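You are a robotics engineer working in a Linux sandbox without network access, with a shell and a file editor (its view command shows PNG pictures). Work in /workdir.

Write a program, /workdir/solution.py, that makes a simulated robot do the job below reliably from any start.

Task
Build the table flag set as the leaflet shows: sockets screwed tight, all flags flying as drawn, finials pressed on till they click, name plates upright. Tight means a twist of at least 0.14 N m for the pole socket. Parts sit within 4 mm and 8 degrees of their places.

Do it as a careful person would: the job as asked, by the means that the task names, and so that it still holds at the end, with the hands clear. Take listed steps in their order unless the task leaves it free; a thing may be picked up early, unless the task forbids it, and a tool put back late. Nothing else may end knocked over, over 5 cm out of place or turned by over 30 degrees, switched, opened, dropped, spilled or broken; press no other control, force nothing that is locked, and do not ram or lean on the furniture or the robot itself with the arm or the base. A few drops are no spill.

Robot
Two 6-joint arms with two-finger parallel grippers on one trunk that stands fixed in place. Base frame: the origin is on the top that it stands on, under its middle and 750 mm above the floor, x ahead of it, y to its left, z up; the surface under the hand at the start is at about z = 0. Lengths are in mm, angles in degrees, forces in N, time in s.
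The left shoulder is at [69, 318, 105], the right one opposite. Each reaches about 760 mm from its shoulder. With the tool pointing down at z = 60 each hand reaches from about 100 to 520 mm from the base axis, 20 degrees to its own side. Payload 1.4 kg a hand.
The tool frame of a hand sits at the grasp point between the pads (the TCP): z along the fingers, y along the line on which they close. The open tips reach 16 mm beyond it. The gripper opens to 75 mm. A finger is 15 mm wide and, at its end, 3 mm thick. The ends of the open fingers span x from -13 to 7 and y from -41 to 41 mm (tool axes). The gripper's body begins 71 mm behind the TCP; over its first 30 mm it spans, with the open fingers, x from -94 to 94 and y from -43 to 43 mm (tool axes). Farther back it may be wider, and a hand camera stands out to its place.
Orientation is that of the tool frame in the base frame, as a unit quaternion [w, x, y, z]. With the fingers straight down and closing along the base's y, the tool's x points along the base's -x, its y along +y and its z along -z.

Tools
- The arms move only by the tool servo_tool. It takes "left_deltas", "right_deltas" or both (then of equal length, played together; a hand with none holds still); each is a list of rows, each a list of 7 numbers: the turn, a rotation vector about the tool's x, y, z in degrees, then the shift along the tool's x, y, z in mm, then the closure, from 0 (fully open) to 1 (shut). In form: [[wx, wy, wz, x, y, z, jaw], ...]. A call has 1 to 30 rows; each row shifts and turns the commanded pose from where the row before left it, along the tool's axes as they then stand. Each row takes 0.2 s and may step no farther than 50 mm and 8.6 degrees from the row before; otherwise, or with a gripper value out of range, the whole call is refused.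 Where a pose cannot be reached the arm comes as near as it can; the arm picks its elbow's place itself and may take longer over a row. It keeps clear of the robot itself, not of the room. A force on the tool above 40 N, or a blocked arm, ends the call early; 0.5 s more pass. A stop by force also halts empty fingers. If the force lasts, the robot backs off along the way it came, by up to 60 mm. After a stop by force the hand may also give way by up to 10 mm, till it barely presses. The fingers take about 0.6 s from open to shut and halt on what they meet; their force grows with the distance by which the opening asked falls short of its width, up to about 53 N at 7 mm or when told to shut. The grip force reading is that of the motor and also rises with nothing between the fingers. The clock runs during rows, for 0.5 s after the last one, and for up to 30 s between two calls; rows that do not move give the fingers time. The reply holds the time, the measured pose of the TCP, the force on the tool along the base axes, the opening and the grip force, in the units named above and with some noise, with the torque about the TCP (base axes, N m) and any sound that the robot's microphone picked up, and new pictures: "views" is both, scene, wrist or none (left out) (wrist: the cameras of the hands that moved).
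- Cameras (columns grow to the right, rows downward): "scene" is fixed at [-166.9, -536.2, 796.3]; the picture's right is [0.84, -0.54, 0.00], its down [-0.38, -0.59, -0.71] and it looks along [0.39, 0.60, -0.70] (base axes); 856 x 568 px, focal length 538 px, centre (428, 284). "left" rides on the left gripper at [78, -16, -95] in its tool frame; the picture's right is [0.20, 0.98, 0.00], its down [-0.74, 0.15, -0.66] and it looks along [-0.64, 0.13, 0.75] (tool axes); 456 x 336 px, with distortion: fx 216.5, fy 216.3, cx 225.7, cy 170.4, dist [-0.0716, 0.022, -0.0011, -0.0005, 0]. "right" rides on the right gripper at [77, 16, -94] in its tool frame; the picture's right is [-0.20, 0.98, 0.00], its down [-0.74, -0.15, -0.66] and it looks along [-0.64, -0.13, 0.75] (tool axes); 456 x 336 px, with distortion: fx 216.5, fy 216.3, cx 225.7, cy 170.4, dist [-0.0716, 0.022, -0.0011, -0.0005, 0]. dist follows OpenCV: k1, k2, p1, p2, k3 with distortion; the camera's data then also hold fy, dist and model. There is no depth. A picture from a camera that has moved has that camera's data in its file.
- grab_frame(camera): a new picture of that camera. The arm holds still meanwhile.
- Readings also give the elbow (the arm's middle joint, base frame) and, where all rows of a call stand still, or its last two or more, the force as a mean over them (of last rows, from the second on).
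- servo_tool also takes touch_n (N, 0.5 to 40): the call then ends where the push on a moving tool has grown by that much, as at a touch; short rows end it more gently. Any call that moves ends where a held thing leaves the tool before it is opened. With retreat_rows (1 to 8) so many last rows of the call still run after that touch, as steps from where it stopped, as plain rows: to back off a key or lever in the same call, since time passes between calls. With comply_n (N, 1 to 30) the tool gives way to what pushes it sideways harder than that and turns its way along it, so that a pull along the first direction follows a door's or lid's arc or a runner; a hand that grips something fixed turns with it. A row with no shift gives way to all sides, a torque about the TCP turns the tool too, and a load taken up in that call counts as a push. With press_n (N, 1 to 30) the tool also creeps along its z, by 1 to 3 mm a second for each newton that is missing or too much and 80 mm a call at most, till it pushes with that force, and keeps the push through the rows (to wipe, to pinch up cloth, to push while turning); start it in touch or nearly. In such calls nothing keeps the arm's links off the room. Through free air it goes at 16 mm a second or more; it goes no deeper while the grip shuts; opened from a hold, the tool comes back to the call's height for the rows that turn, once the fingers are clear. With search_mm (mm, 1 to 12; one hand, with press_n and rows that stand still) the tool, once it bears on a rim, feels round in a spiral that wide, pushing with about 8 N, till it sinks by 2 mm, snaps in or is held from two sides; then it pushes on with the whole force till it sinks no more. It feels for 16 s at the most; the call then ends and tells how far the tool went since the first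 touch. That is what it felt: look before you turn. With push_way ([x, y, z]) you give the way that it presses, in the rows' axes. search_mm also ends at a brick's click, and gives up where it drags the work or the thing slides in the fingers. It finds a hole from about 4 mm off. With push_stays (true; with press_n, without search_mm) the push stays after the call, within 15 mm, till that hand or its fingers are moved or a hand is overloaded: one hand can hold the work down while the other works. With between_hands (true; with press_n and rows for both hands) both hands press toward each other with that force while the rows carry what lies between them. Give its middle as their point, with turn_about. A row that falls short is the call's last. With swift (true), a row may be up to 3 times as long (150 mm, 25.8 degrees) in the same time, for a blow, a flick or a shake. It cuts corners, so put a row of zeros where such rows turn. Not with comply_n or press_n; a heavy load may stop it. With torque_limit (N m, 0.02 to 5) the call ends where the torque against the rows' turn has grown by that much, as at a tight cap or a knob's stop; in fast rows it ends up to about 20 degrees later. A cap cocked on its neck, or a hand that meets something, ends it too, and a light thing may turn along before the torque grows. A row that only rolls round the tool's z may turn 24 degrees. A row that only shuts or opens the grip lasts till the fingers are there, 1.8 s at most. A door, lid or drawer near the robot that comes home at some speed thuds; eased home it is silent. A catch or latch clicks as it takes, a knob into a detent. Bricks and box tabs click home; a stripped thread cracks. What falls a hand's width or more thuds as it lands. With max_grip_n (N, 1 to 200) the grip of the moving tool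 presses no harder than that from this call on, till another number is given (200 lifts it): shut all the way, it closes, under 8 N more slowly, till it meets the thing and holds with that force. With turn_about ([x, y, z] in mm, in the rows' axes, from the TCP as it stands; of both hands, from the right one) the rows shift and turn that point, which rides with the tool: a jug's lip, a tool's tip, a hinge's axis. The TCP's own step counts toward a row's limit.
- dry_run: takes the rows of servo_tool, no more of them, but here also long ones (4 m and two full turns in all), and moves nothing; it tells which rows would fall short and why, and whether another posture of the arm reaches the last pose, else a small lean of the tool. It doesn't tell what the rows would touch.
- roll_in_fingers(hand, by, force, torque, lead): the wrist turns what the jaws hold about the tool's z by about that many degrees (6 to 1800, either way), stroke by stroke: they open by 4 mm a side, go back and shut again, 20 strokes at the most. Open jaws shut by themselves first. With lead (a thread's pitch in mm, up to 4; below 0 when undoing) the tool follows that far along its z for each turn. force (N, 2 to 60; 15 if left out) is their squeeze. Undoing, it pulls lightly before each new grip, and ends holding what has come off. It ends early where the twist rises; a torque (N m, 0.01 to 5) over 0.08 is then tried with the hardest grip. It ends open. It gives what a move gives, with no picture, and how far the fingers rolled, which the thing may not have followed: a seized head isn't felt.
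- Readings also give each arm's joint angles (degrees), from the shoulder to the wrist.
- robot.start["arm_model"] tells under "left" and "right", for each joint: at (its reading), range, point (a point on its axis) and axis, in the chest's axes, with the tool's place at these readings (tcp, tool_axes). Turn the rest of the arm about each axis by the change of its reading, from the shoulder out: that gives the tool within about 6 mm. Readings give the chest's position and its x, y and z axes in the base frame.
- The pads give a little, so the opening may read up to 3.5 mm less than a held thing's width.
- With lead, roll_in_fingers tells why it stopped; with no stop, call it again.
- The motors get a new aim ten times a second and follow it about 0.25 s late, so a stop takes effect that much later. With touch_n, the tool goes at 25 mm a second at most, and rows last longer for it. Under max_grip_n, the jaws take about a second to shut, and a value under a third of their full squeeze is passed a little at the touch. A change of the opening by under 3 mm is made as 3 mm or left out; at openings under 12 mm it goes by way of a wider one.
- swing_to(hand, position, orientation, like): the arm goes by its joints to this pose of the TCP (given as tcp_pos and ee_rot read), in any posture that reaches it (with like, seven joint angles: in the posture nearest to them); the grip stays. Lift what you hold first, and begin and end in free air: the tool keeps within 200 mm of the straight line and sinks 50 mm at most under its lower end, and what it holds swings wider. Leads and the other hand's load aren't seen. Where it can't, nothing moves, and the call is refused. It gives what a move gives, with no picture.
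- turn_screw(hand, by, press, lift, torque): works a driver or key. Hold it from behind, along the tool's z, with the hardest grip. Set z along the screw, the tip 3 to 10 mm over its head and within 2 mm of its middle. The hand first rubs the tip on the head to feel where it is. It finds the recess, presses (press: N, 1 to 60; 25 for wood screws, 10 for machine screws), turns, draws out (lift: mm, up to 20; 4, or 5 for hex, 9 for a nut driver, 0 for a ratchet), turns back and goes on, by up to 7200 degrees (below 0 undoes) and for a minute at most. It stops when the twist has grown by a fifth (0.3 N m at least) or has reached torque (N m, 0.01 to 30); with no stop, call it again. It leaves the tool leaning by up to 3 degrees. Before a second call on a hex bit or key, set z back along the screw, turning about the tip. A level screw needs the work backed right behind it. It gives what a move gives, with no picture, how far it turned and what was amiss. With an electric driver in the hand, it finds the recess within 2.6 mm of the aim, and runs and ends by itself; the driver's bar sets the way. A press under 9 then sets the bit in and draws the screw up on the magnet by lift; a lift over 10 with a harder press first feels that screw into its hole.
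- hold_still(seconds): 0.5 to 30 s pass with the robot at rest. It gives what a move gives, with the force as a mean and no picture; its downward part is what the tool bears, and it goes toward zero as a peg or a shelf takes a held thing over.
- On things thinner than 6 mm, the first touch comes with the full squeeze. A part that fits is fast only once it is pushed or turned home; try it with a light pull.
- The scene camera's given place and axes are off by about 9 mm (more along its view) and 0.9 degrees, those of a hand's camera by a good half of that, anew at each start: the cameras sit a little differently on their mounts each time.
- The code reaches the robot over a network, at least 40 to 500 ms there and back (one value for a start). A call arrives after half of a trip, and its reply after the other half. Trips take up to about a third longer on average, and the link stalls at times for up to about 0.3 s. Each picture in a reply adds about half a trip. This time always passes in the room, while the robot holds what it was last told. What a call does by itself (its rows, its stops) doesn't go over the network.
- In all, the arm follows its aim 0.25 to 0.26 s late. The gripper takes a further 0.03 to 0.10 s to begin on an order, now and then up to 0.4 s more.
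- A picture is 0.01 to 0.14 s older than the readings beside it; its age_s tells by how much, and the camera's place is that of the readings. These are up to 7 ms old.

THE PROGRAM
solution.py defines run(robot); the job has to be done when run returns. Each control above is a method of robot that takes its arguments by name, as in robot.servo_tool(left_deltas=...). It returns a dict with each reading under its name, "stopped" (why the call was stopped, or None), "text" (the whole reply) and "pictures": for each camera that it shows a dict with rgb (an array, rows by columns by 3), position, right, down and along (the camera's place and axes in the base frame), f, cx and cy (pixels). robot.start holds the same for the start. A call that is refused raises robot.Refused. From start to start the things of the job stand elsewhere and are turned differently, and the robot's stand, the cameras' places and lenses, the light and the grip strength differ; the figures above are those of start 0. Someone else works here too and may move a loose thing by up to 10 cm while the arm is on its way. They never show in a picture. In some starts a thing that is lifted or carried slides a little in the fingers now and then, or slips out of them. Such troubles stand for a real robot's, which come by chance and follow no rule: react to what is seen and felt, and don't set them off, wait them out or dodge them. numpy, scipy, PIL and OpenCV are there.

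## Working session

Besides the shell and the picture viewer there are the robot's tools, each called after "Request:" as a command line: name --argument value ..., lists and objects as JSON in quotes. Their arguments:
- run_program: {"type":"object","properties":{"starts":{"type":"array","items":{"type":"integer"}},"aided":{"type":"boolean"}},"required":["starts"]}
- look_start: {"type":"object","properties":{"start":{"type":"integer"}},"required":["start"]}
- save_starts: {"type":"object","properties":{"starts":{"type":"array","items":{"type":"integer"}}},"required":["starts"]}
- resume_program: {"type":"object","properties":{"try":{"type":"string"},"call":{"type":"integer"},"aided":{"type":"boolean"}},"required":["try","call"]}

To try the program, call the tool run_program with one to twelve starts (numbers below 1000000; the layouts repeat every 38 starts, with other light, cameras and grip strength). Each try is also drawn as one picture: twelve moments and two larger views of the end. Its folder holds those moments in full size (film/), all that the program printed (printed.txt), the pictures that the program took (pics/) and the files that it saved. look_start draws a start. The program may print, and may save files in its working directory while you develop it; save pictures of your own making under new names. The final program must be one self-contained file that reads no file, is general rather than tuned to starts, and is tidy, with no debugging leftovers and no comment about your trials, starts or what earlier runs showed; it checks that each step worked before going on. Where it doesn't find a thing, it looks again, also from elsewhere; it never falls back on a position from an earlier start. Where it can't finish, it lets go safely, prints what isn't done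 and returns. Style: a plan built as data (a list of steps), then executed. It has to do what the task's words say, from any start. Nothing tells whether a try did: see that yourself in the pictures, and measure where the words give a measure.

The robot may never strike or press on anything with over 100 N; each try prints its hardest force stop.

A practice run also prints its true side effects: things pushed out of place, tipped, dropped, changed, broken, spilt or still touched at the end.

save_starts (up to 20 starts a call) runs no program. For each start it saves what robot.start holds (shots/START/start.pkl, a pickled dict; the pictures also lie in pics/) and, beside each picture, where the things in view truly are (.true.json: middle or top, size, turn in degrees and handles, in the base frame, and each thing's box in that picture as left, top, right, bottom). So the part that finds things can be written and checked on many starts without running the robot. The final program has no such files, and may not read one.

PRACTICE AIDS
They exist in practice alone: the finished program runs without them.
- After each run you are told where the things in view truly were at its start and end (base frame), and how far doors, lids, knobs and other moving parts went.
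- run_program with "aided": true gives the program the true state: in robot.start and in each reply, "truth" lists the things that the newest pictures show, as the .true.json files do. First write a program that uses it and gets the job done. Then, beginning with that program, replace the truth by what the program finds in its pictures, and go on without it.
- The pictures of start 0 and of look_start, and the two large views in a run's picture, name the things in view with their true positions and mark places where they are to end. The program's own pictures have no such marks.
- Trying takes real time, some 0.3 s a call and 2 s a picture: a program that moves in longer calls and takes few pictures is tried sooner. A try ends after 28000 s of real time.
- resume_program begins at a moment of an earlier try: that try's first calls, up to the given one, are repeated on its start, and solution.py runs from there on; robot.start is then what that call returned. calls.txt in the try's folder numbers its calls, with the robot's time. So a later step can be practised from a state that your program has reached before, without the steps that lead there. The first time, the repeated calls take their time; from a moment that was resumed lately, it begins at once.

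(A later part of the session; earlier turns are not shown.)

```bash
cd /workdir && cat src/h_parts.py src/k_stock.py vv.py t85.py; grep -n "plate" runs/041_start78/out.txt | head -30
```

```text
# ---------------------------------------------------------------- the set's parts
# A part's frame sits at the middle of its foot, z up. The base's x runs to the right as the leaflet shows it.

BASE_TOP, STUD_TOP, SLOT_TOP, BOARD_TOP, HOLDER_TOP = 22.0, 33.0, 30.0, 8.0, 34.0
STUDS = ((-135, 18), (-30, 18), (75, 18))
SLOTS = ((-95, -30), (110, -30))
HOLDERS = ((-60, 70), (0, 70), (60, 70))
RACKS = ((0, -90), (0, -55))
PLINTH = Solid([(x * (164.7 - short), y * (44.4 - narrow), z) for x in (1, -1) for y in (1, -1) for z, short, narrow in
                ((0, 0.6, 0.6), (0.6, 0, 0.6), (0.6, 0.6, 0), (19.2, 0, 1.8), (19.2, 1.8, 0), (21, 1.8, 1.8))], "mahogany")
BASE = Kind("base", [PLINTH] + [lathe([(21, 2.6), (33.5, 2.6)], "steel", at) for at in STUDS]
            + [box((x - 48.6, x + 48.6), (y - 6.7, y + 6.7), *layer) for x, y in SLOTS for layer in (((21, 29.6),), ((29.65, 29.7), "brass"))],
            ("mahogany", "brass"), rims=[box((x - 46.1, x + 46.1), (y - 3.5, y + 3.5), (29.75, 29.8), "rim") for x, y in SLOTS])
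SLAB = box((-99.4, 99.4), (-109.6, 109.6), (0, BOARD_TOP), "wood")
BOARD = Kind("board", [SLAB], ("wood",))
POLE_BOARD = Kind("pole board", [SLAB] + [lathe([(BOARD_TOP, 10), (HOLDER_TOP, 10)], None, at) for at in HOLDERS], ("wood",))
FLAG_BOARD = Kind("flag board", [SLAB] + [lathe([(BOARD_TOP, 4), (33, 4)], None, (x, 83)) for x in (-60, 0, 60)]
                  + [box((x - 50, x + 50), (y - 7, y + 7), (BOARD_TOP, 18)) for x, y in RACKS], ("wood",))
SOCKET = Kind("socket", [lathe([(0, 13.5), (14, 13.5)], "brass"), lathe([(14, 8.65), (38, 8.65)], "brass")],
              ("brass",), ((0, 0), (0, 101), (0, 180)), [rim(38.05, 8.6), rim(38.15, 4.2), rim(-0.05, 13.4), rim(-0.15, 3), rim(14.05, 13.4)])
FINIAL = Kind("finial", [lathe([(0, 7.15), (9, 7.2), (12, 7.75), (15, 7.6), (18, 6.2), (27.5, 0.3)], "brass")],
              ("brass",), ((0, 0), (0, 86), (0, 106)), [rim(-0.05, 7.1), rim(-0.15, 4.3)])
POLE = Kind("pole", [lathe([(0, 3.85), (157, 3.85), (158, 3.1)], "steel"), lathe([(78.6, 6.4), (82.8, 6.4)], "steel")], (), ((0, 0), (0, 90)))
POLE_END = lathe([(-13, 3.85), (-1, 3.85), (0, 3.1)], "steel")
BARE_TOP = Kind("pole top", [POLE_END, lathe([(-50, 3.85), (-13, 3.85)], "steel"), lathe([(-158, 3.85), (-50, 3.85)])], rims=[rim(0.05, 3.2)])
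CLAD_TOP = Kind("pole top", [POLE_END, lathe([(-38, 7.3), (-15, 7.3)], "sleeve"), lathe([(-75, 7.3), (-38, 7.3)])], rims=[rim(0.05, 3.2)])


def flag(name, bands, emblem=None):
    """A flag from its bands as (bottom, top, colour) and its emblem as (x, z, half width, half height, colour)."""
    solids = [lathe([(0, 7.3), (60, 7.3)], "pale")] + [box((7, 90.8), (-0.6, 0.6), band[:2], band[2]) for band in bands]
    if emblem:
        x, z, wide, high, colour = emblem
        solids.append(Solid([(x + wide * np.cos(a), y, z + high * np.sin(a)) for a in np.radians(range(0, 360, 30)) for y in (-0.7, 0.7)], colour))
    return Kind(name, solids, tuple(dict.fromkeys(solid.colour for solid in solids[1:] + solids[:1])), ((0, 0), (90, 0), (-90, 0)), [rim(-0.05, 7.2)])


FLAGS = (flag("Chinese flag", [(2, 58, "red")], (21, 44.5, 5, 5, "brass")),
         flag("office flag", [(10.5, 58, "blue"), (6.5, 10.5, "brass"), (2, 6.5, "blue")], (48.5, 36, 17, 14, "pale")),
         flag("German flag", [(20.7, 39.3, "red"), (2, 20.7, "brass"), (39.3, 58, "black")]))
PLATES = (Kind("China plate", [box((-44.7, 44.7), (-1.9, 1.9), (0, 34.2), "brass")], ("brass",), ((0, 0), (90, 0))),
          Kind("Germany plate", [box((-44.7, 44.7), (-1.9, 1.9), (0, 34.2), "steel")], (), ((0, 0), (90, 0))))
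PARTS = (SOCKET, POLE, FINIAL, *FLAGS, *PLATES)

HEAP = Solid([(15 + long * np.cos(a), wide * np.sin(a), z) for z, long, wide in ((45, 135, 100), (95, 120, 90), (150, 60, 50))
              for a in np.radians(range(0, 360, 30))])
TRAY = Kind("laundry tray", [box((-145.5, 145.5), (-109.5, 109.5), (0, 61), "grey"), HEAP])
LEADS = Kind("tray of leads", [box((-107, 107), (-258, 258), (0, 10.5), "black")], ("black",))
LEAFLET = Kind("leaflet", [box((-230, 230), (0, 325), (-25, 3))])


# ---------------------------------------------------------------- taking stock

TABLE = np.array([(0, -750), (580, 750)])


def look_again(cell, point, views, distance=230):
    """One more view of a point, from a side that the given views don't have, if a camera can get there."""
    try:
        cell.views.append(cell.look_at(point, distance, apart_from=views))
        return cell.views[-1:]
    except Trouble as trouble:
        print(trouble)
        return []


def find_for_sure(cell, kind, count, low, high):
    """So many things of a kind. Where they don't show clearly, the hands look closer, and then all over the area."""
    spots = [np.array([x, y, 10]) for x in np.linspace(low[0], high[0], 4)[1:-1] for y in np.arange(low[1] + 80, high[1], 160)]
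    checked, extra = [], []
    for _ in range(len(spots) + 2 * count + 2):
        found = search(kind, cell.views, low, high, cell.others(), count)
        doubtful = [thing.middle() for thing in found if thing.score < SURE]
        if len(found) == count and not doubtful:
            return found
        fresh = [spot for spot in doubtful if sum(length(spot - old) < 40 for old in checked) < 2] or spots
        if not fresh:
            break
        checked.append(fresh.pop(0))
        extra += look_again(cell, checked[-1], extra[-1:] + best_views(cell.views, checked[-1], 20, 2))
    if len(found) < count or found[-1].score < 0.25:
        raise Trouble(f"not every {kind.name} is to be seen")
    return found


def furnish_boards(cell, boards):
    """Tells the two boards apart by what stands on them, and adds them with their poles and plates."""
    def dressed(board, half_turn, kind, loads, places):
        stand = Thing(kind, board.pose @ turn(Z, half_turn), board.score)
        starts = [stand.pose @ shift(x, y, BOARD_TOP) for x, y in places]
        return [stand] + [fit_thing(load, start, best_views(cell.views, carry(start, [load.middle])[0], 40, 7), [stand], (2,) * 6, (5, 3, 2))
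                          for load, start in zip(loads, starts)]

    for kind, loads, places in ((FLAG_BOARD, PLATES, RACKS), (POLE_BOARD, (POLE,) * 3, HOLDERS)):
        board, things = max(((board, dressed(board, half_turn, kind, loads, places)) for board in boards for half_turn in (0, 180)),
                            key=lambda choice: sum(thing.score for thing in choice[1]))
        boards.remove(board)
        cell.things += things


def survey(cell):
    """Calibrates the arms, and finds what stands round the work."""
    points = cell.calibrate()
    cell.things += [*find_leaflet(points), *find_tray(cell.views), *find_leads(cell.views)]


def take_stock(cell):
    cell.things = [MAST, *FEET, UNSEEN, *cell.all(LEAFLET, TRAY, LEADS)]
    cell.things += find_for_sure(cell, BASE, 1, *TABLE)
    flags = []
    for _ in FLAGS:
        rest = [kind for kind in FLAGS if kind not in [flag.kind for flag in flags]]
        flags += sorted((flag for kind in rest for flag in search(kind, cell.views, *TABLE, cell.others() + flags)), key=lambda flag: flag.score)[-1:]
    cell.things += flags
    furnish_boards(cell, find_for_sure(cell, BOARD, 2, *TABLE))
    cell.change_frame(levelling(cell.all(BASE, POLE_BOARD, FLAG_BOARD)), cell.others(MAST, *FEET))
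    cell.things.remove(UNSEEN)
    cell.bare = bare_table(cell.views)
    middle = cell.all(POLE_BOARD)[0].pose[:2, 3]
    for kind in (SOCKET, FINIAL):
        cell.things += find_for_sure(cell, kind, 3, middle - 250, middle + 250)
    for kind in FLAGS:
        if not any(flag.score > 0.7 * SURE for flag in cell.all(kind)):
            cell.things = cell.others(*cell.all(kind))
            middle = cell.all(FLAG_BOARD)[0].pose[:2, 3]
            cell.things += find_for_sure(cell, kind, 1, middle - 300, middle + 300)
    cell.views = []
# vv.py run kind half cols [calls...] : crops round the held thing (or the one of that kind nearest the picture's middle), with the believed outline
import sys,glob
from lg import *
from mont import mont
KINDS={k.name:k for k in [*[k for k in globals().values() if isinstance(k,Kind)],UNSEEN.kind,BASE,POLE_BOARD,FLAG_BOARD,SOCKET,FINIAL,POLE,TRAY,LEAFLET,*FLAGS,*PLATES]}
def vload(run,call):
    d=pickle.load(open(f'/workdir/runs/{run}/views/{call:04d}.pkl','rb')); v=unpack(d); v.things=[Thing(KINDS[n],p) for n,p,h in d['things']]; v.held=next((t for t,x in zip(v.things,d['things']) if x[2]),None); return v
def calls(run): return sorted(int(f[-8:-4]) for f in glob.glob(f'/workdir/runs/{run}/views/*.pkl'))
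def shot(v,p,half,n=250,things=(),label=''):
    l=carry(inverse(v.camera),[p])[0]; c=to_pixels(l); h=half*FOCAL/max(l[2],60); s=n/(2*h); M=np.array([[-s,0,(c[0]+h)*s],[0,-s,(c[1]+h)*s]])
    im=cv2.warpAffine(np.clip(v.rgb*v.gains*1.15,0,255).astype(np.uint8)[...,::-1],M,(n,n),flags=cv2.INTER_CUBIC)
    for t in things:
        for u in trace(t.kind.solids,t.pose,v,()).pixels@M[:,:2].T+M[:,2]: cv2.circle(im,(int(u[0]*8),int(u[1]*8)),5,(0,255,0),-1,cv2.LINE_AA,3)
    cv2.putText(im,label,(3,12),0,.45,(255,255,0),1); return im
if __name__=='__main__':
    run,kind,half,cols=sys.argv[1],sys.argv[2],float(sys.argv[3]),int(sys.argv[4]); cs=[int(c) for c in sys.argv[5:]] or calls(run); ims=[]
    if len(cs)==2 and cs[1]<0: cs=[c for c in calls(run) if cs[0]<=c<=-cs[1]]
    for c in cs:
        v=vload(run,c); ts=[t for t in v.things if kind in t.kind.name]
        t=v.held if v.held in ts else min(ts,key=lambda t:length(v.pixels([t.middle()])[0]-CENTRE)+length(t.middle()-v.camera[:3,3]))
        ims.append(shot(v,t.middle(),half,1000//cols,[t],f'{c}{"H" if t is v.held else ""}'))
    cv2.imwrite('/workdir/v/a.png',mont(ims,cols))
from vv import *
ims=[]
for a in sys.argv[1:]:
    run,cs=a.split(':'); run=run if 'start' in run else '041_start'+run
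    for c in cs.split(','):
        v=vload(run,int(c)); im=np.clip(v.rgb*v.gains*1.15,0,255).astype(np.uint8)[::-1,::-1,::-1].copy()
        cv2.putText(im,f'{run[-2:]} {c}',(3,12),0,.45,(255,255,0),1); ims.append(im)
cv2.imwrite('v/a.png',mont(ims,3))
473:== ck 902 clock 2565 cpu 117 next 0 stand the China plate in its slot
474:## stand the China plate in its slot 0
475:    China plate scores 0.64 0.92 (known 0.64 0.92), 0.9 mm from where it was, lean 2
501:    in seat? China plate -0.49905049456547346 [-0.42  0.24 -0.67]
502:== ck 945 clock 2679 cpu 120 next 0 stand the Germany plate in its slot
503:## stand the Germany plate in its slot 0
504:    Germany plate scores 0.98 0.98 (known 0.98 0.98), 1.7 mm from where it was, lean 1
530:    in seat? Germany plate -1.1313013181342484 [ 0.94 -0.41 -1.3 ]
```

```bash
cd /workdir && cat src/h_search.py
```

```text
# ---------------------------------------------------------------- finding things

SURE = 0.5  # the score from which a thing counts as found
SHOWY = (BASE, SOCKET, FINIAL, TRAY, *FLAGS, *PLATES)


def best_views(views, point, radius, count, face=None):
    """Views that show much of a ball round a point, from near and from different sides; of a flat thing, those that show its face."""
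    ball = point + radius * np.array([(0, 0, 0), (1, 0, 0), (-1, 0, 0), (0, 1, 0), (0, -1, 0), (0, 0, 0.3)])
    ways = np.array([view.camera[:3, 3] - point for view in views])
    worth, chosen = np.array([view.shows(ball) for view in views]) / (length(ways) + radius), []
    worth *= 1 if face is None else 0.1 + ramp(np.abs(unit(ways) @ face), 0.15, 0.5)
    least = 0.2 * worth.max()
    while len(chosen) < count and worth.max() > least:
        chosen.append(worth.argmax())
        worth *= 1 - 0.4 * ramp(unit(ways) @ unit(ways[chosen[-1]]), 0.9, 1)
        worth[chosen[-1]] = 0
    return [views[k] for k in chosen]


def colour_spots(views, colour, height, width, low, high):
    """The places at that height, best first, where the views agree on a patch of the colour up to that wide."""
    step = max(2.5, width / 12)
    points = np.dstack(np.broadcast_arrays(*np.meshgrid(np.arange(low[0], high[0], step), np.arange(low[1], high[1], step)), float(height)))
    total, voters = 0, 1e-3
    for view in views:
        weight = (200 / (length(points - view.camera[:3, 3]) + 50)) ** 3
        votes, say = view.votes(colour, view.pixels(points))
        total, voters = total + weight * votes, voters + weight * say
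    share = cv2.GaussianBlur(np.float32(ramp(total / voters, -0.6, 0.8) * (voters > 0.03)), (0, 0), width / step / 3.5)
    patch = cv2.morphologyEx(share, cv2.MORPH_TOPHAT, np.ones((int(3 * width / step) | 1,) * 2, np.uint8))
    peaks = (patch >= cv2.dilate(patch, np.ones((int(width / step) | 1,) * 2, np.uint8))) & (patch > 0.04)
    return points[peaks][np.argsort(-patch[peaks])]


def agreement(kind, poses, views, stride=1):
    """For each pose, how well the views show the kind's colours where its surface would be; about 1 at best."""
    total, weights = 0, 1e-9
    for view in views:
        to_camera, votes, voters, whole = inverse(view.camera) @ poses, 0, 0, 1e-9
        for colour, skin in kind.skin.items():
            local, normals = carry(to_camera, skin[::stride, :3]), skin[::stride, 3:] @ np.swapaxes(to_camera[:, :3, :3], 1, 2)
            facing = np.maximum(-np.einsum("nij,nij->ni", normals, local), 0) / length(local) * stride / kind.area
            vote, say = view.votes(colour, to_pixels(local))
            votes, voters, whole = votes + (facing * vote).sum(1), voters + (facing * say).sum(1), whole + facing.sum(1)
        weight = 200 / length(view.camera[:3, 3] - poses[:, :3, 3].mean(0))
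        total = total + weight * np.maximum(votes, -0.3 * voters)
        weights = weights + weight * (0.2 * whole + 0.8 * voters) * (0.8 + 0.2 / whole)
    return total / weights


def rough_poses(kind, spot, views):
    """A few resting poses near a spot that go best with the colours in the views, and the best one's agreement."""
    reach = kind.size.max()
    steps = np.linspace(-0.35, 0.35, 3 if reach < 50 else 6) * min(reach, 120)
    x, y, z, yaw, rest = grid(steps, steps, (0, BOARD_TOP)[:1 + (reach < 150)], np.arange(0, 360, 20 if reach < 50 else 12), range(len(kind.rests)))
    poses = shift(spot[0] + x, spot[1] + y, z) @ turn(Z, yaw) @ kind.rests[rest]
    hopeful = np.argsort(-agreement(kind, poses, views[:4], stride=4 if reach < 50 else 12))[:400]
    poses, groups = poses[hopeful], (rest * 4 + yaw // 90)[hopeful]
    scores = agreement(kind, poses, views, stride=2)
    order = np.argsort(-scores)
    return scores.max(), poses[order[np.sort(np.unique(groups[order], return_index=True)[1])[:6]]]


def match_colours(kind, poses, views):
    """The best three of the poses, each moved about till it goes best with the colours in the views."""
    reach, tilts, rng = kind.size.max(), 0.6 * (len(kind.rests) > 1), np.random.default_rng(0)
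    spread = np.r_[np.array([1, 1, max(tilts, 0.15)]) * min(reach / 7, 12), np.array([tilts, tilts, 1]) * min(12, 900 / reach)]
    poses = poses @ shift(*kind.middle)
    for count, scale in zip(np.linspace(6, 3, 12).astype(int), np.geomspace(1, 0.08, 12)):
        poses = poses[:count]
        moves = rng.normal(size=(len(poses), 30, 6)) * (rng.random((len(poses), 30, 6)) < 0.5) * spread * scale
        moves[:, 0] = 0
        tried = nudge(poses[:, None], moves)
        tried[..., 2, 3] -= np.minimum(carry(tried, kind.corners - kind.middle)[..., 2].min(-1) + 3, 0)
        scores = agreement(kind, tried.reshape(-1, 4, 4) @ shift(*-kind.middle), views, 1 + (scale > 0.3)).reshape(len(poses), -1)
        poses = tried[np.arange(len(poses)), scores.argmax(1)][np.argsort(-scores.max(1))]
    return poses @ shift(*-kind.middle)


def fit_thing(kind, start, views, others, slack=None, reaches=(7, 4, 3, 2), pivot=None):
    """The thing with its outline fitted to the views, scored from 0 to about 1 by edges and colours."""
    slack = (5, 5, 5) + (min(15, 800 / kind.size.max()),) * 3 if slack is None else slack
    near = [other for other in others if other.distance(carry(start, [kind.middle]))[0] < 200 and other.kind is not LEAFLET]
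    blockers = [piece for other in near for piece in other.pieces()]
    fit = fit_outline(kind.drawn, start, views, slack, blockers, reaches, pivot=kind.middle if pivot is None else pivot)
    colours = agreement(kind, fit.pose[None], views)[0] if kind.colours else fit.support
    return Thing(kind, fit.pose, float(np.sqrt(fit.support * max(colours, 0.01)) * ramp(fit.count, 0, 30)), fit.support if fit.count > 12 else np.nan)


def right_way_round(thing, views, others):
    """The best of the poses in which a thing with much the same outline could be lying."""
    if thing.kind in FLAGS:
        flips = [shift(49, 0, 30) @ turn(axis, 180) @ shift(-49, 0, -30) for axis in (X, Y, Z)]
    elif thing.kind is BASE:
        flips = [shift(x) @ turn(Z, half_turn) for x in (0, -12, 12, -24, 24) for half_turn in (0, 180)][1:]
    elif thing.kind in (BOARD, POLE_BOARD, FLAG_BOARD):
        flips = [turn(Z, 90)]
    else:
        flips = [shift(*thing.kind.middle) @ turn(X, 180) @ shift(*-thing.kind.middle)]
    return max([thing] + [fit_thing(thing.kind, thing.pose @ flip, views, others) for flip in flips], key=Thing.merit)


def stars_up(flag, views):
    """The pose of the Chinese flag, turned over if the views show its stars at the other end of the sleeve."""
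    def yellowness(at):
        spots, total, weight = carry(at, np.column_stack(grid((18, 21, 24), [0], (41.5, 44.5, 47.5)))), 0, 1
        for view in views:
            pixels = view.pixels(spots)[None]
            red, green, blue = (sample(view.rgb, pixels)[0] * view.gains + 1).T
            say = sample(view.open, pixels)[0] / 255 * abs(unit(view.camera[:3, 3] - at[:3, 3]) @ at[:3, Y])
            total, weight = total + say @ ((green - blue) / (red + green + blue)), weight + say.sum()
        return total / weight

    over = flag.pose @ shift(z=60) @ turn(X, 180)
    return over if yellowness(over) > yellowness(flag.pose) + 0.02 else flag.pose


def second_opinions(thing, views, others):
    """The thing fitted afresh round the same place: from every way in which it may rest or, if it has no colour, by its edges alone."""
    kind = thing.kind
    if not kind.colours:
        starts = [best_shift(kind.drawn, thing.pose, views, 20)]
    else:
        poses = shift(*thing.middle()[:2], BOARD_TOP / 2) @ turn(Z, np.arange(0, 360, 20)) @ kind.rests[:, None]
        starts = [match_colours(kind, some, views)[0] for some in poses.reshape(-1, 6, 4, 4)]
    return [fit_thing(kind, start, views, others) for start in starts]


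def bands(view, long, broad, low, high, others):
    """The ends of the straight bands of that size that a view shows best between two corners, apart from the outlines of known things."""
    stands = [other for other in others if other.kind in (BASE, POLE_BOARD, FLAG_BOARD)]
    unknown = view.without([other for other in others if other not in stands]).open > 0
    for piece in (piece for stand in stands for piece in stand.pieces()):
        unknown &= cv2.morphologyEx(np.uint8(view.open_area(0, [piece])), cv2.MORPH_GRADIENT, np.ones((7, 7), np.uint8)) == 0
    middle, reach = (low[:2] + high[:2]) / 2, (length(high[:2] - low[:2]) + long) / 2
    points = np.dstack(np.broadcast_arrays(*np.meshgrid(np.arange(-reach, reach, 4), np.arange(-reach, reach)), 0.0))
    found, half = [], round(0.55 * broad)
    for frame in shift(*middle, BOARD_TOP) @ turn(Z, np.arange(0, 180, 2)):
        places = carry(frame, points)
        pixels = view.pixels(places)
        rgb = cv2.blur(np.float32(sample(view.rgb, pixels)), (4, 1))
        slope = length(np.roll(rgb, 1, 0) - np.roll(rgb, -1, 0))
        edges = slope / (slope + 0.1 * length(rgb) + 6) * sample(np.uint8(unknown), pixels)
        lines = cv2.dilate(cv2.blur(cv2.dilate(edges, np.ones((2, 1))), (int(long / 4), 1)), np.ones((2 + (broad > 10) * 2, 1)))
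        clutter = np.minimum(np.roll(lines, half + 7, 0), np.roll(lines, -half - 7, 0))
        scores = np.minimum(np.roll(lines, half + 1, 0), np.roll(lines, 1 - half, 0)) - 0.5 * clutter
        scores *= ((places[..., :2] > low[:2]) & (places[..., :2] < high[:2])).all(-1)
        found.append((scores.max(), carry(frame, points.reshape(-1, 3)[scores.argmax()] + np.outer((-0.5, 0.5), (long, 0, 0)))))
    found = [ends for score, ends in sorted(found, key=lambda band: -band[0]) if score > 0.1]
    return [ends for k, ends in enumerate(found) if all(length(ends.mean(0) - better.mean(0)) > 25 for better in found[:k])][:2]


def search_by_edges(kind, views, low, high, others):
    """The best fit of a lying thing without a colour of its own, as a list of one, or of none if nothing fits well."""
    size, found = np.sort(kind.solids[0].high - kind.solids[0].low), []

    def fitted(start, views):
        thing = fit_thing(kind, start, views, others)
        axis = carry(thing.pose, kind.middle + np.outer(np.linspace(-0.5, 0.5, 20), kind.size * (kind.size == kind.size.max())))
        if min(axis[:, Z].min(), *(other.distance(axis).min() for other in others)) < -0.5 or sum(view.shows(axis) for view in views) < 1.3:
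            thing.score = 0
        return thing

    for view in views[-4:]:
        eye = view.camera[:3, 3]
        for ends in bands(view, size[2], size[1], np.maximum(low[:2], eye[:2] - 350), np.minimum(high[:2], eye[:2] + 350), others):
            near = best_views(views, ends.mean(0), 50, 4)
            for heights in ((4, 4), (12, 12), (4, 17), (17, 4), (4, 35), (35, 4), (12, 45), (45, 12), (25, 25)):
                first, last = eye + (ends - eye) * ((eye[Z] - np.array(heights)) / (eye[Z] - BOARD_TOP))[:, None]
                way, across = unit(last - first), unit(np.cross(UP, last - first))
                along = pose(np.column_stack([way, across, np.cross(way, across)]) @ kind.rests[-1][:3, :3], (first + last) / 2)
                found.append((fitted(along @ shift(*-kind.middle), near), near))
    for best, near in sorted(found, key=lambda choice: -choice[0].score)[:1]:
        slides = shift(*np.outer(np.arange(-36, 37, 4), kind.size == kind.size.max()).T)
        best = max((fitted(best.pose @ slide, near) for slide in slides), key=lambda thing: thing.score)
        return [right_way_round(best, near, others)] * (best.score > 0.5)
    return []


def search(kind, views, low, high, others, count=1):
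    """Things of a kind that the views show between two corners of the table, the likeliest first; the others are known."""
    if not kind.colours:
        return search_by_edges(kind, views, low, high, others)
    reach = kind.size.max()
    views = [view.without([other for other in others if other.kind in SHOWY]) for view in views]
    heights, found = carry(kind.rests, [kind.middle])[:, 0, 2] + BOARD_TOP / 2, []
    heights = (heights.min(), heights.max()) if np.ptp(heights) > 10 else (heights.mean(),)
    for groups, most in (([views], 2 * count + 2), ([[view] for view in views[-8:]], 1)):  # what is thin or half hidden may show in one view only
        seeds = []
        for group, height, colour in itertools.product(groups, heights, kind.colours[:1 + (kind is FLAGS[2])]):
            known = [thing for thing in found if thing.score > SURE] + [other for other in others if other.kind is LEADS or other.kind.name == "mast"]
            for spot in colour_spots([view.without(known) for view in group], colour, height, 0.6 * reach, low, high)[:most]:
                near = best_views(views, spot, 0.3 * reach, 6 if reach < 50 else 9)
                if len(near) > 1:
                    seeds.append((*rough_poses(kind, spot, near), near))
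        for score, poses, near in sorted(seeds, key=lambda seed: -seed[0])[:2 * count + 1]:
            if score > 0 and all(thing.score < 0.6 or thing.distance(carry(poses[0], [kind.middle]))[0] > 4 for thing in found):
                best = max((fit_thing(kind, start, near, others) for start in match_colours(kind, poses, near)), key=Thing.merit)
                if kind in FLAGS:
                    near = best_views(views, best.middle(), 0.3 * reach, 9, best.pose[:3, Y]) or near
                    best = fit_thing(kind, best.pose, near, others)
                found.append(right_way_round(best, near, others))
        found.sort(key=lambda thing: -thing.score - 0.5 * thing.merit())
        found = [thing for k, thing in enumerate(found) if all(length(thing.middle() - better.middle()) > 0.4 * reach for better in found[:k])][:count]
        if sum(thing.score > 0.7 * SURE for thing in found) == count:
            break
    return found


def find_tray(views):
    """The tray of laundry, if there is one: its heap shows by its colour, its walls by their edges."""
    for spot in colour_spots(views, "brass", 95, 170, (60, -900), (800, 900))[:1]:
        near, heap = best_views(views, spot, 100, 9), [(HEAP, shift(spot[0] - 10, spot[1] + 15))]
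        fits = [fit_outline(TRAY.solids[:1], shift(spot[0] + x, spot[1] + y), near, (20, 20, 2, 0.3, 0.3, 5), heap, (12, 8, 5, 3, 2))
                for x, y in zip(*grid((-15, 5, 25), (0, 20, 40)))]
        yield Thing(TRAY, max(fits, key=lambda fit: fit.support).pose)


def find_leads(views):
    """The black tray of leads, if one lies along the table's far side."""
    poses = shift(*grid(np.arange(440, 700, 20), np.arange(-800, 801, 25)))
    start = poses[agreement(LEADS, poses, views, 8).argmax()]
    near = best_views(views, start[:3, 3] - (60, 0, 0), 150, 9)
    fits = [fit_outline(LEADS.solids, shift(x, y) @ start, near, (20, 30, 1, 0.2, 0.2, 5), reaches=(14, 9, 5, 3, 2))
            for x, y in zip(*grid((-10, 10), (-25, 0, 25)))]
    yield from [Thing(LEADS, fit.pose) for fit in sorted(fits, key=lambda fit: fit.support)[-1:] if fit.support > 0.5]


def find_leaflet(points):
    """The leaflet, as the steep plane that holds most of the matched points beyond the work."""
    points = points[(points[:, 2] > 15) & (points[:, 2] < 400) & (points[:, 0] > 330) & (points[:, 0] < 800) & (np.abs(points[:, 1]) < 650)]
    if len(points) < 30:
        return
    a, b, c = points[np.random.default_rng(0).integers(len(points), size=(3, 3000))]
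    normals = unit(np.cross(b - a, c - a))
    on = (np.abs(points @ normals.T - (normals * a).sum(1)) < 4) & (np.abs(normals[:, 2]) < 0.7) & (length(normals) > 0.5)
    points = points[on[:, on.sum(0).argmax()]]
    middle = points.mean(0)
    front = np.linalg.svd(points - middle, full_matrices=False)[2][2]
    front *= -np.sign(front[0])
    across = unit(np.cross(UP, front))
    up = np.cross(front, across)
    along = (points - middle) @ across
    along = along[np.abs(along - np.median(along)) < 300]
    yield Thing(LEAFLET, pose(np.column_stack([across, up, front]), middle + across * np.percentile(along, (2, 98)).mean() - up * middle[2] / up[2]))


def bare_table(views):
    """Points of the table within easy reach where the views show nothing but its top."""
    points = np.dstack(np.broadcast_arrays(*np.meshgrid(np.arange(130, 440, 10), np.arange(-480, 480, 10)), 0.0))
    votes, voters = np.sum([view.votes("pale", view.pixels(points)) for view in views], 0)
    bare = cv2.erode(np.uint8(votes > -0.3 * voters), np.ones((5, 5), np.uint8))
    return points[::2, ::2][bare[::2, ::2] > 0]


def levelling(flat_things):
    """The change of frame that puts the feet of these things on z = 0."""
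    feet = np.concatenate([carry(thing.pose, np.column_stack(grid((-1, 1), (-1, 1), [0])) * thing.kind.size * 0.4) for thing in flat_things])
    slope_x, slope_y, height = np.linalg.lstsq(np.column_stack([feet[:, :2], np.ones(len(feet))]), feet[:, 2], rcond=None)[0]
    return twist((0, 0, -height, -np.degrees(slope_y), np.degrees(slope_x), 0))
```

```bash
cd /workdir && cat > t96.py <<'EOF'
from vv import *
ims=[]
for run in ('041_start78','041_start75','041_start73','041_start63'):
    for name in ('China plate','Germany plate'):
        best=[]
        for c in calls(run)[-60:]:
            v=vload(run,c); t=next(t for t in v.things if t.kind.name==name)
            w=v.camera[:3,3]-t.middle(); f=unit(w)@t.pose[:3,1]
            if v.shows(carry(t.pose,[(-45,0,34),(45,0,34),(0,0,0)]))>.9: best.append((abs(f)/length(w)*(0.3 if t is v.held else 1),c,np.sign(f),v,t))
        for s,c,sg,v,t in sorted(best,key=lambda b:-b[0])[:2]:
            x,z=np.meshgrid(np.arange(-55,55,.4)*-sg,np.arange(42,-8,-.4))
            p=v.pixels(carry(t.pose,np.dstack([x,0*x+sg*1.9,z]).reshape(-1,3)).reshape(*x.shape,3)).astype(np.float32)
            im=cv2.remap(np.clip(v.rgb*v.gains*1.15,0,255).astype(np.uint8)[...,::-1],p[...,0],p[...,1],cv2.INTER_CUBIC)
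            cv2.putText(im,f'{run[-2:]} {c} {sg}',(3,12),0,.45,(255,255,0),1); ims.append(im)
cv2.imwrite('v/a.png',mont(ims,4))
EOF
python t96.py
```

```text
(no output)
```

View /workdir/v/a.png

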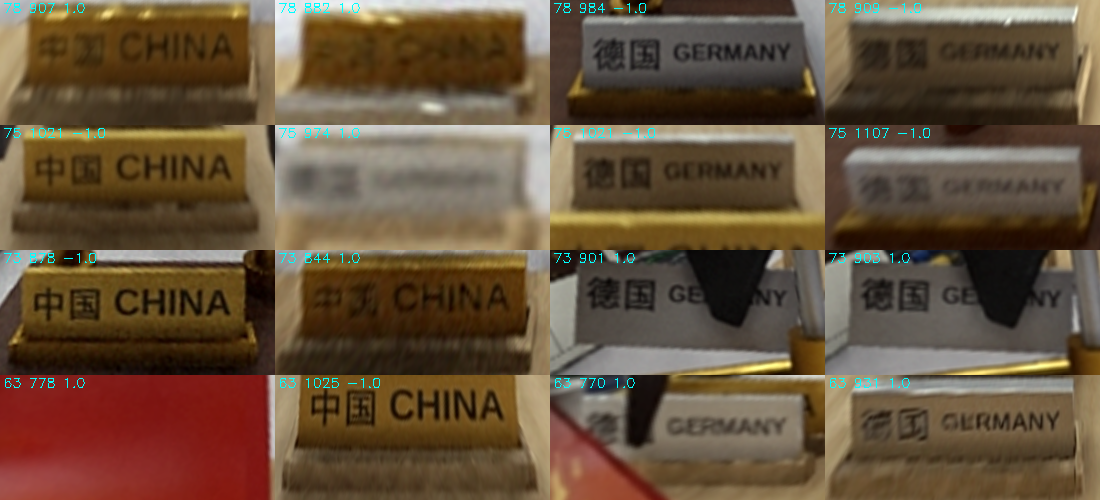

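```bash
cd /workdir && for s in 56 60 74; do echo "=== $s"; grep -v "tug \|side view\|line\b" runs/041_start$s/out.txt | cut -c1-170 | sed -n '/## pull apart/,$p' | head -70; done
```

```text
=== 56
## pull apart any flags that are stuck together 0
    German flag scores 0.72 0.92 (known 0.72 0.92), 2.5 mm from where it was, lean 1
    office flag scores 0.81 0.85 (known 0.73 0.86), 1.4 mm from where it was, lean 90
    German flag scores 0.78 0.94 (known 0.64 0.86), 2.1 mm from where it was, lean 2
    move: right cost 0.9 w 14.6 grasp at [ 1.    0.27 41.22] tilt 30 goal [0. 0. 0.] lean 0
    confirmed 0.27 0.76 [-0.34 -0.95  0.05  0.18 -0.52  0.02]
    flag board seen 0.77 0.92 [-1.95 -0.52  0.59] [-0.1   0.04  0.04]
    pick miss [-1.69 -0.7   0.51 -0.11  0.02 -0.04]
the German flag has slid in the fingers (0.55)
    in hand: width 13.8 support 0.86 n 106 [  -0.67   -0.26   -7.29    0.99 -178.37   -0.71] [0.29 0.26 0.46 0.44 0.47 1.99]
    flag board seen 0.66 0.76 [-1.93 -0.89 -0.  ] [-0.13  0.06  0.19]
    move: right cost 9.9 w 14.6 grasp at [-1.44 -0.79 19.63] tilt 151 goal [0. 0. 0.] lean 0
    tangle right German flag office flag True [ 0.01  1.   -0.02] [-0.48  0.01  0.88]
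    meet right 4.7447302334512935 1.2 [55.77  0.   20.  ]
    in hand: width 14.3 support 0.42 n 105 [ 0.89 -0.21 -0.56 -0.3   2.46  0.63] [0.17 0.18 0.57 0.34 0.27 1.07]
    offered 0.05 0.28 [  5.49 -11.3    8.92  -1.57   1.08  -0.04]
TROUBLE at call 99 []
pull apart any flags that are stuck together: the office flag is not where the right hand holds it out
    in hand: width 14.3 support 0.43 n 110 [-0.05  0.1  -0.55  0.14 -0.38 -0.44] [0.19 0.18 0.55 0.33 0.28 1.21]
== ck 100 clock 256 cpu 42 next 0 pull apart any flags that are stuck together
## pull apart any flags that are stuck together 1
TROUBLE at call 100 []
pull apart any flags that are stuck together: there is no place to leave the German flag
    in hand: width 14.3 support 0.38 n 103 [-0.04 -0.07  0.01  0.12  0.12 -0.27] [0.24 0.22 0.59 0.42 0.39 1.09]
TROUBLE at call 101 []
put the part down: there is no place to leave the German flag
== ck 101 clock 259 cpu 45 next 0 pull apart any flags that are stuck together
## pull apart any flags that are stuck together 2
TROUBLE at call 101 []
pull apart any flags that are stuck together: there is no place to leave the German flag
    in hand: width 14.3 support 0.41 n 109 [-0.15 -0.05  0.54 -0.28  0.12  0.11] [0.19 0.19 0.56 0.35 0.29 1.04]
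== ck 102 clock 262 cpu 46 next 0 pull apart any flags that are stuck together
## pull apart any flags that are stuck together 3
TROUBLE at call 102 []
pull apart any flags that are stuck together: there is no place to leave the German flag
    in hand: width 14.3 support 0.41 n 102 [-0.03 -0.03  0.18 -0.09  0.06  0.37] [0.21 0.22 0.58 0.41 0.33 1.41]
TROUBLE at call 103 []
put the part down: there is no place to leave the German flag
== ck 103 clock 264 cpu 49 next 0 pull apart any flags that are stuck together
## pull apart any flags that are stuck together 4
TROUBLE at call 103 []
pull apart any flags that are stuck together: there is no place to leave the German flag
    in hand: width 14.3 support 0.41 n 101 [-0.14 -0.13  0.85 -0.25  0.71  0.58] [0.22 0.21 0.56 0.41 0.36 1.22]
== ck 104 clock 267 cpu 50 next 0 pull apart any flags that are stuck together
## pull apart any flags that are stuck together 5
TROUBLE at call 104 []
pull apart any flags that are stuck together: there is no place to leave the German flag
    in hand: width 14.3 support 0.41 n 100 [ 0.45  0.17 -0.97  0.1  -0.61 -0.16] [0.22 0.2  0.57 0.4  0.33 1.18]
TROUBLE at call 105 []
put the part down: there is no place to leave the German flag
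## end
    in hand: width 14.3 support 0.39 n 104 [-0.36  0.05  0.09  0.04 -0.66  0.33] [0.23 0.23 0.58 0.44 0.38 1.15]
TROUBLE at call 106 []
put the part down: there is no place to leave the German flag
not done
end clock 282.9 cpu 53 calls 109
=== 60
## pull apart any flags that are stuck together 0
    German flag scores 0.63 0.83 (known 0.56 0.82), 0.5 mm from where it was, lean 89
    Chinese flag scores 0.79 0.86 (known 0.65 0.86), 0.4 mm from where it was, lean 89
    Chinese flag scores 0.76 0.87 (known 0.64 0.87), 1.2 mm from where it was, lean 90
    move: right cost 12.4 w 14.6 grasp at [-4.98 12.33 23.29] tilt 70 goal [0. 0. 0.] lean 0
    confirmed 0.64 0.94 [ 0.07 -0.21  0.09  0.06 -0.27  0.04]
    flag board seen 0.20 1.00 [ 0.61 -0.74 -0.22] [-0.19 -0.08 -0.31]
    pick miss [-1.05  0.4   0.1  -0.04 -0.02  0.32]
the Chinese flag has slid in the fingers (0.63)
    in hand: width 13.3 support 0.86 n 121 [-2.33 -0.23 -2.02 -0.92  5.63 -1.66] [0.28 0.14 0.32 0.16 0.17 0.14]
    flag board seen 0.09 0.83 [ 0.46 -0.77 -0.28] [-0.26 -0.11 -0.06]
    move: right cost 6.9 w 14.6 grasp at [-6.52 14.54 26.85] tilt 64 goal [0. 0. 0.] lean 0
    tangle right Chinese flag German flag False [-0.53  0.01 -0.85] [ 0.03 -0.9   0.43]
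    meet right 3.868716981546715 1.2 [71.09  0.    9.36]
    in hand: width 13.1 support 0.83 n 121 [-0.23 -0.12 -0.24 -0.02 -0.12 -0.07] [0.25 0.14 0.34 0.17 0.18 0.13]
    offered 0.49 0.66 [-0.54 -0.24 -0.55  2.18 -1.2   1.09]
    pick miss [-0.27  0.82 -1.01 -0.04  0.3  -0.05]
    in hand: width 0.7 support 0.62 n 178 [-0.68  0.48  2.32  0.23  1.13  0.33] [0.25 0.15 0.23 0.12 0.16 0.12]
    tangle left German flag Chinese flag True [-0.98  0.    0.17] [0.15 0.   0.99]
    meet left -0.5489106914073568 14.6 [-3.86 -1.04 25.51]
    in hand: width 0.7 support 0.56 n 177 [ 0.17 -0.06  0.12  0.11  0.05  0.02] [0.25 0.16 0.24 0.12 0.17 0.13]
    offered 0.46 0.89 [ 2.5  -0.41  0.43  0.11 -1.61  2.41]
    pick miss [ 1.94  0.89  0.76 -0.09 -0.21 -0.17]
TROUBLE at call 142 []
pull apart any flags that are stuck together: the right arm can't reach that far
    in hand: width 0.7 support 0.54 n 178 [ 0.47 -0.49 -1.11 -0.39 -1.03  0.25] [0.23 0.18 0.26 0.11 0.19 0.14]
== ck 143 clock 392 cpu 54 next 0 pull apart any flags that are stuck together
## pull apart any flags that are stuck together 1
TROUBLE at call 143 []
pull apart any flags that are stuck together: there is no place to leave the German flag
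    in hand: width 0.7 support 0.54 n 178 [-0.05  0.04  0.12  0.03  0.1  -0.02] [0.23 0.18 0.27 0.11 0.19 0.14]
TROUBLE at call 144 []
put the part down: there is no place to leave the German flag
== ck 144 clock 395 cpu 56 next 0 pull apart any flags that are stuck together
## pull apart any flags that are stuck together 2
TROUBLE at call 144 []
pull apart any flags that are stuck together: there is no place to leave the German flag
    in hand: width 0.7 support 0.55 n 178 [-0.16  0.4   0.87  0.26  0.78 -0.25] [0.25 0.17 0.24 0.12 0.17 0.13]
== ck 145 clock 398 cpu 58 next 0 pull apart any flags that are stuck together
## pull apart any flags that are stuck together 3
TROUBLE at call 145 []
pull apart any flags that are stuck together: there is no place to leave the German flag
    in hand: width 0.7 support 0.54 n 178 [-0.05 -0.04 -0.13 -0.   -0.13  0.04] [0.25 0.17 0.24 0.12 0.17 0.13]
TROUBLE at call 146 []
put the part down: there is no place to leave the German flag
== ck 146 clock 401 cpu 60 next 0 pull apart any flags that are stuck together
## pull apart any flags that are stuck together 4
TROUBLE at call 146 []
pull apart any flags that are stuck together: there is no place to leave the German flag
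    in hand: width 0.7 support 0.54 n 178 [-0.06  0.03  0.09  0.02  0.04 -0.01] [0.23 0.17 0.25 0.12 0.17 0.13]
== ck 147 clock 404 cpu 62 next 0 pull apart any flags that are stuck together
## pull apart any flags that are stuck together 5
TROUBLE at call 147 []
pull apart any flags that are stuck together: there is no place to leave the German flag
    in hand: width 0.7 support 0.54 n 178 [-0.09 -0.06 -0.08  0.03 -0.02  0.06] [0.24 0.17 0.24 0.12 0.17 0.13]
TROUBLE at call 148 []
put the part down: there is no place to leave the German flag
## end
    in hand: width 0.7 support 0.54 n 178 [ 0.15  0.03  0.12 -0.    0.1  -0.05] [0.25 0.17 0.24 0.12 0.17 0.13]
TROUBLE at call 149 []
put the part down: there is no place to leave the German flag
not done
end clock 416.9 cpu 65 calls 150
=== 74
## pull apart any flags that are stuck together 0
    Chinese flag scores 0.77 0.82 (known 0.68 0.82), 0.9 mm from where it was, lean 89
    German flag scores 0.72 0.91 (known 0.72 0.91), 0.9 mm from where it was, lean 91
    office flag scores 0.85 0.76 (known 0.67 0.69), 12.3 mm from where it was, lean 91
    office flag scores 0.82 0.73 (known 0.67 0.73), 0.7 mm from where it was, lean 89
    Chinese flag scores 0.66 0.79 (known 0.58 0.78), 0.6 mm from where it was, lean 89
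    move: right cost 12.1 w 14.6 grasp at [-4.2  12.93 29.37] tilt 90 goal [0. 0. 0.] lean 0
    confirmed 0.74 0.82 [-0.45  0.44  0.07  0.15 -0.07 -0.11]
    flag board seen 0.22 0.95 [ 0.65  0.74 -0.53] [-0.34  0.06 -0.13]
    pick miss [-0.2  -0.3   0.1   0.09  0.16  0.02]
    in hand: width 13.2 support 0.59 n 157 [ 1.23 -0.08  1.81 -0.36  0.05  0.33] [0.37 0.09 0.2  0.16 0.24 0.2 ]
    flag board seen 0.10 0.92 [ 1.11  1.54 -0.27] [-0.34 -0.02 -0.05]
    move: right cost 4.8 w 14.6 grasp at [-4.78 15.36 27.84] tilt 90 goal [0. 0. 0.] lean 0
    tangle right Chinese flag German flag False [ 0.81 -0.03 -0.58] [0.87 0.47 0.14]
    meet right 6.59796909541138 1.2 [86.31 -0.   46.57]
    in hand: width 13.2 support 0.51 n 156 [ 0.82  0.05  0.34 -0.46 -0.29  0.49] [0.41 0.1  0.23 0.18 0.25 0.22]
    offered 0.41 0.50 [ 0.89  0.8  -0.24  0.17  0.89  1.55]
    pick miss [ 0.31 -0.26 -0.96  0.12 -0.01  0.04]
    in hand: width 0.7 support 0.29 n 158 [ 0.14  0.2  -0.35 -0.09  0.13 -0.09] [0.81 0.17 0.2  0.25 0.19 0.11]
    tangle left German flag Chinese flag True [-0.77 -0.    0.64] [-0.59 -0.03  0.81]
    meet left -1.190199565552549 14.6 [-4.61  2.66 35.88]
    in hand: width 0.7 support 0.27 n 156 [-0.59  0.21  0.64 -0.56  0.46  1.14] [0.84 0.17 0.28 0.29 0.24 0.12]
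    offered 0.66 0.80 [-0.49  1.22 -2.86  0.77  0.59 -2.05]
    pick miss [-0.38  0.13 -3.38  0.06  0.4   0.03]
TROUBLE at call 233 []
pull apart any flags that are stuck together: the right arm was stopped: stopped in row 8 (right hand): the held thing left the tool; the commanded pose is now the measur
    in hand: width 0.7 support 0.21 n 152 [ 0.39 -0.32  0.3  -1.07 -0.46 -0.01] [0.91 0.19 0.24 0.32 0.24 0.13]
== ck 234 clock 665 cpu 88 next 0 pull apart any flags that are stuck together
## pull apart any flags that are stuck together 1
    in hand: width 0.7 support 0.21 n 157 [ 0.36 -0.28 -1.16  0.49 -1.78 -0.78] [0.91 0.17 0.22 0.29 0.21 0.13]
    set down miss [ 1.5  -0.49 17.14 -3.1  -4.55  1.28]
    Chinese flag scores 0.72 0.81 (known 0.10 0.21), 23.0 mm from where it was, lean 89
    Chinese flag scores 0.76 0.82 (known 0.12 0.19), 23.2 mm from where it was, lean 89
    German flag scores 0.82 0.89 (known 0.05 0.30), 10.2 mm from where it was, lean 90
    German flag scores 0.71 0.82 (known 0.22 0.34), 9.8 mm from where it was, lean 90
    office flag scores 0.92 0.90 (known 0.04 0.16), 34.2 mm from where it was, lean 89
    office flag scores 0.85 0.87 (known 0.04 0.16), 34.5 mm from where it was, lean 89
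    office flag scores 0.85 0.88 (known 0.74 0.88), 0.6 mm from where it was, lean 89
    move: left cost 11.9 w 14.6 grasp at [ -4.33 -13.32  32.9 ] tilt 80 goal [0. 0. 0.] lean 0
    confirmed 0.73 0.86 [ 0.08 -0.52  0.92  0.02  0.84  0.09]
    pick miss [ 0.37  1.77  2.74 -0.2  -0.21  0.11]
    in hand: width 13.2 support 0.74 n 170 [ 0.54  0.07 -0.66  0.93 -1.05  2.51] [0.38 0.14 0.3  0.17 0.22 0.15]
    move: left cost 4.2 w 14.6 grasp at [ -5.52 -14.76  33.59] tilt 81 goal [0. 0. 0.] lean 0
    tangle left office flag German flag False [-0.37  0.01  0.93] [-0.82  0.48  0.31]
    meet left 4.1904280476067735 1.2 [74.34  0.   53.48]
    in hand: width 13.2 support 0.74 n 169 [ 0.03 -0.03  0.07 -0.24  0.01  0.2 ] [0.39 0.14 0.3  0.16 0.22 0.15]
    offered 0.09 0.76 [ 1.06 -0.25 -4.12  1.    0.06  0.39]
    pick miss [ 0.82 -0.33 -0.89 -0.07  0.1   0.04]
    in hand: width 0.7 support 0.27 n 109 [ 0.07 -0.12  0.22  0.09 -0.17 -0.52] [0.68 0.19 1.05 0.18 1.19 0.22]
    tangle right German flag Chinese flag True [-0.94 -0.   -0.34] [0.88 0.05 0.47]
    meet right -0.7957199413499362 14.6 [-3.86  1.04 32.49]
    in hand: width 0.7 support 0.35 n 109 [ 0.56  0.05  0.06 -0.07 -0.37  0.21] [0.7  0.19 1.06 0.17 1.24 0.21]
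    offered 0.51 0.71 [ 1.82  0.78 -0.62 -1.19  0.73  0.62]
    pick miss [-0.59  0.42 -1.62  0.18  0.18 -0.25]
the Chinese flag has slid in the fingers (0.32)
    in hand: width 13.4 support 0.52 n 99 [ 6.3   0.29  1.99 -0.68 -8.94  1.05] [0.6  0.21 0.29 0.39 0.49 0.27]
TROUBLE at call 359 ['stops so far: 1, the hardest at 40 N', 'stopped in row 10 (right hand): the force on the tool passed its limit at 40 N (the readings are from after 
pull apart any flags that are stuck together: the right arm was stopped: stopped in row 10 (right hand): the force on the tool passed its limit at 40 N (the readings are 
the Chinese flag has slid in the fingers (0.34)
    in hand: width 13.4 support 0.50 n 81 [ -0.88  -0.57  -0.09  -0.15 -13.89   1.86] [0.71 0.25 0.2  0.5  0.58 0.59]
the German flag has slid in the fingers (0.21)
    in hand: width 0.9 support 0.37 n 103 [  -5.66    0.29    2.59   -0.24 -104.45    1.15] [0.92 0.19 1.06 0.2  0.56 0.3 ]
TROUBLE at call 363 ['stops so far: 1, the hardest at 40 N', 'stopped in row 8 (left hand): the held thing left the tool; the commanded pose is now the measured one']
put the part down: the right arm was stopped: stopped in row 8 (left hand): the held thing left the tool; the commanded pose is now the measured one
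    in hand: width 0.7 support 0.38 n 108 [ 0.35 -0.05 -0.22 -0.28 -0.17 -1.62] [0.82 0.16 0.57 0.3  0.41 0.15]
    set down miss [ 1.17  1.07  3.04  0.1  -0.58  0.09]
== ck 373 clock 1038 cpu 115 next 0 pull apart any flags that are stuck together
## pull apart any flags that are stuck together 2
TROUBLE at call 376 ['stops so far: 1, the hardest at 40 N']
pull apart any flags that are stuck together: the Chinese flag is not between the fingers
```

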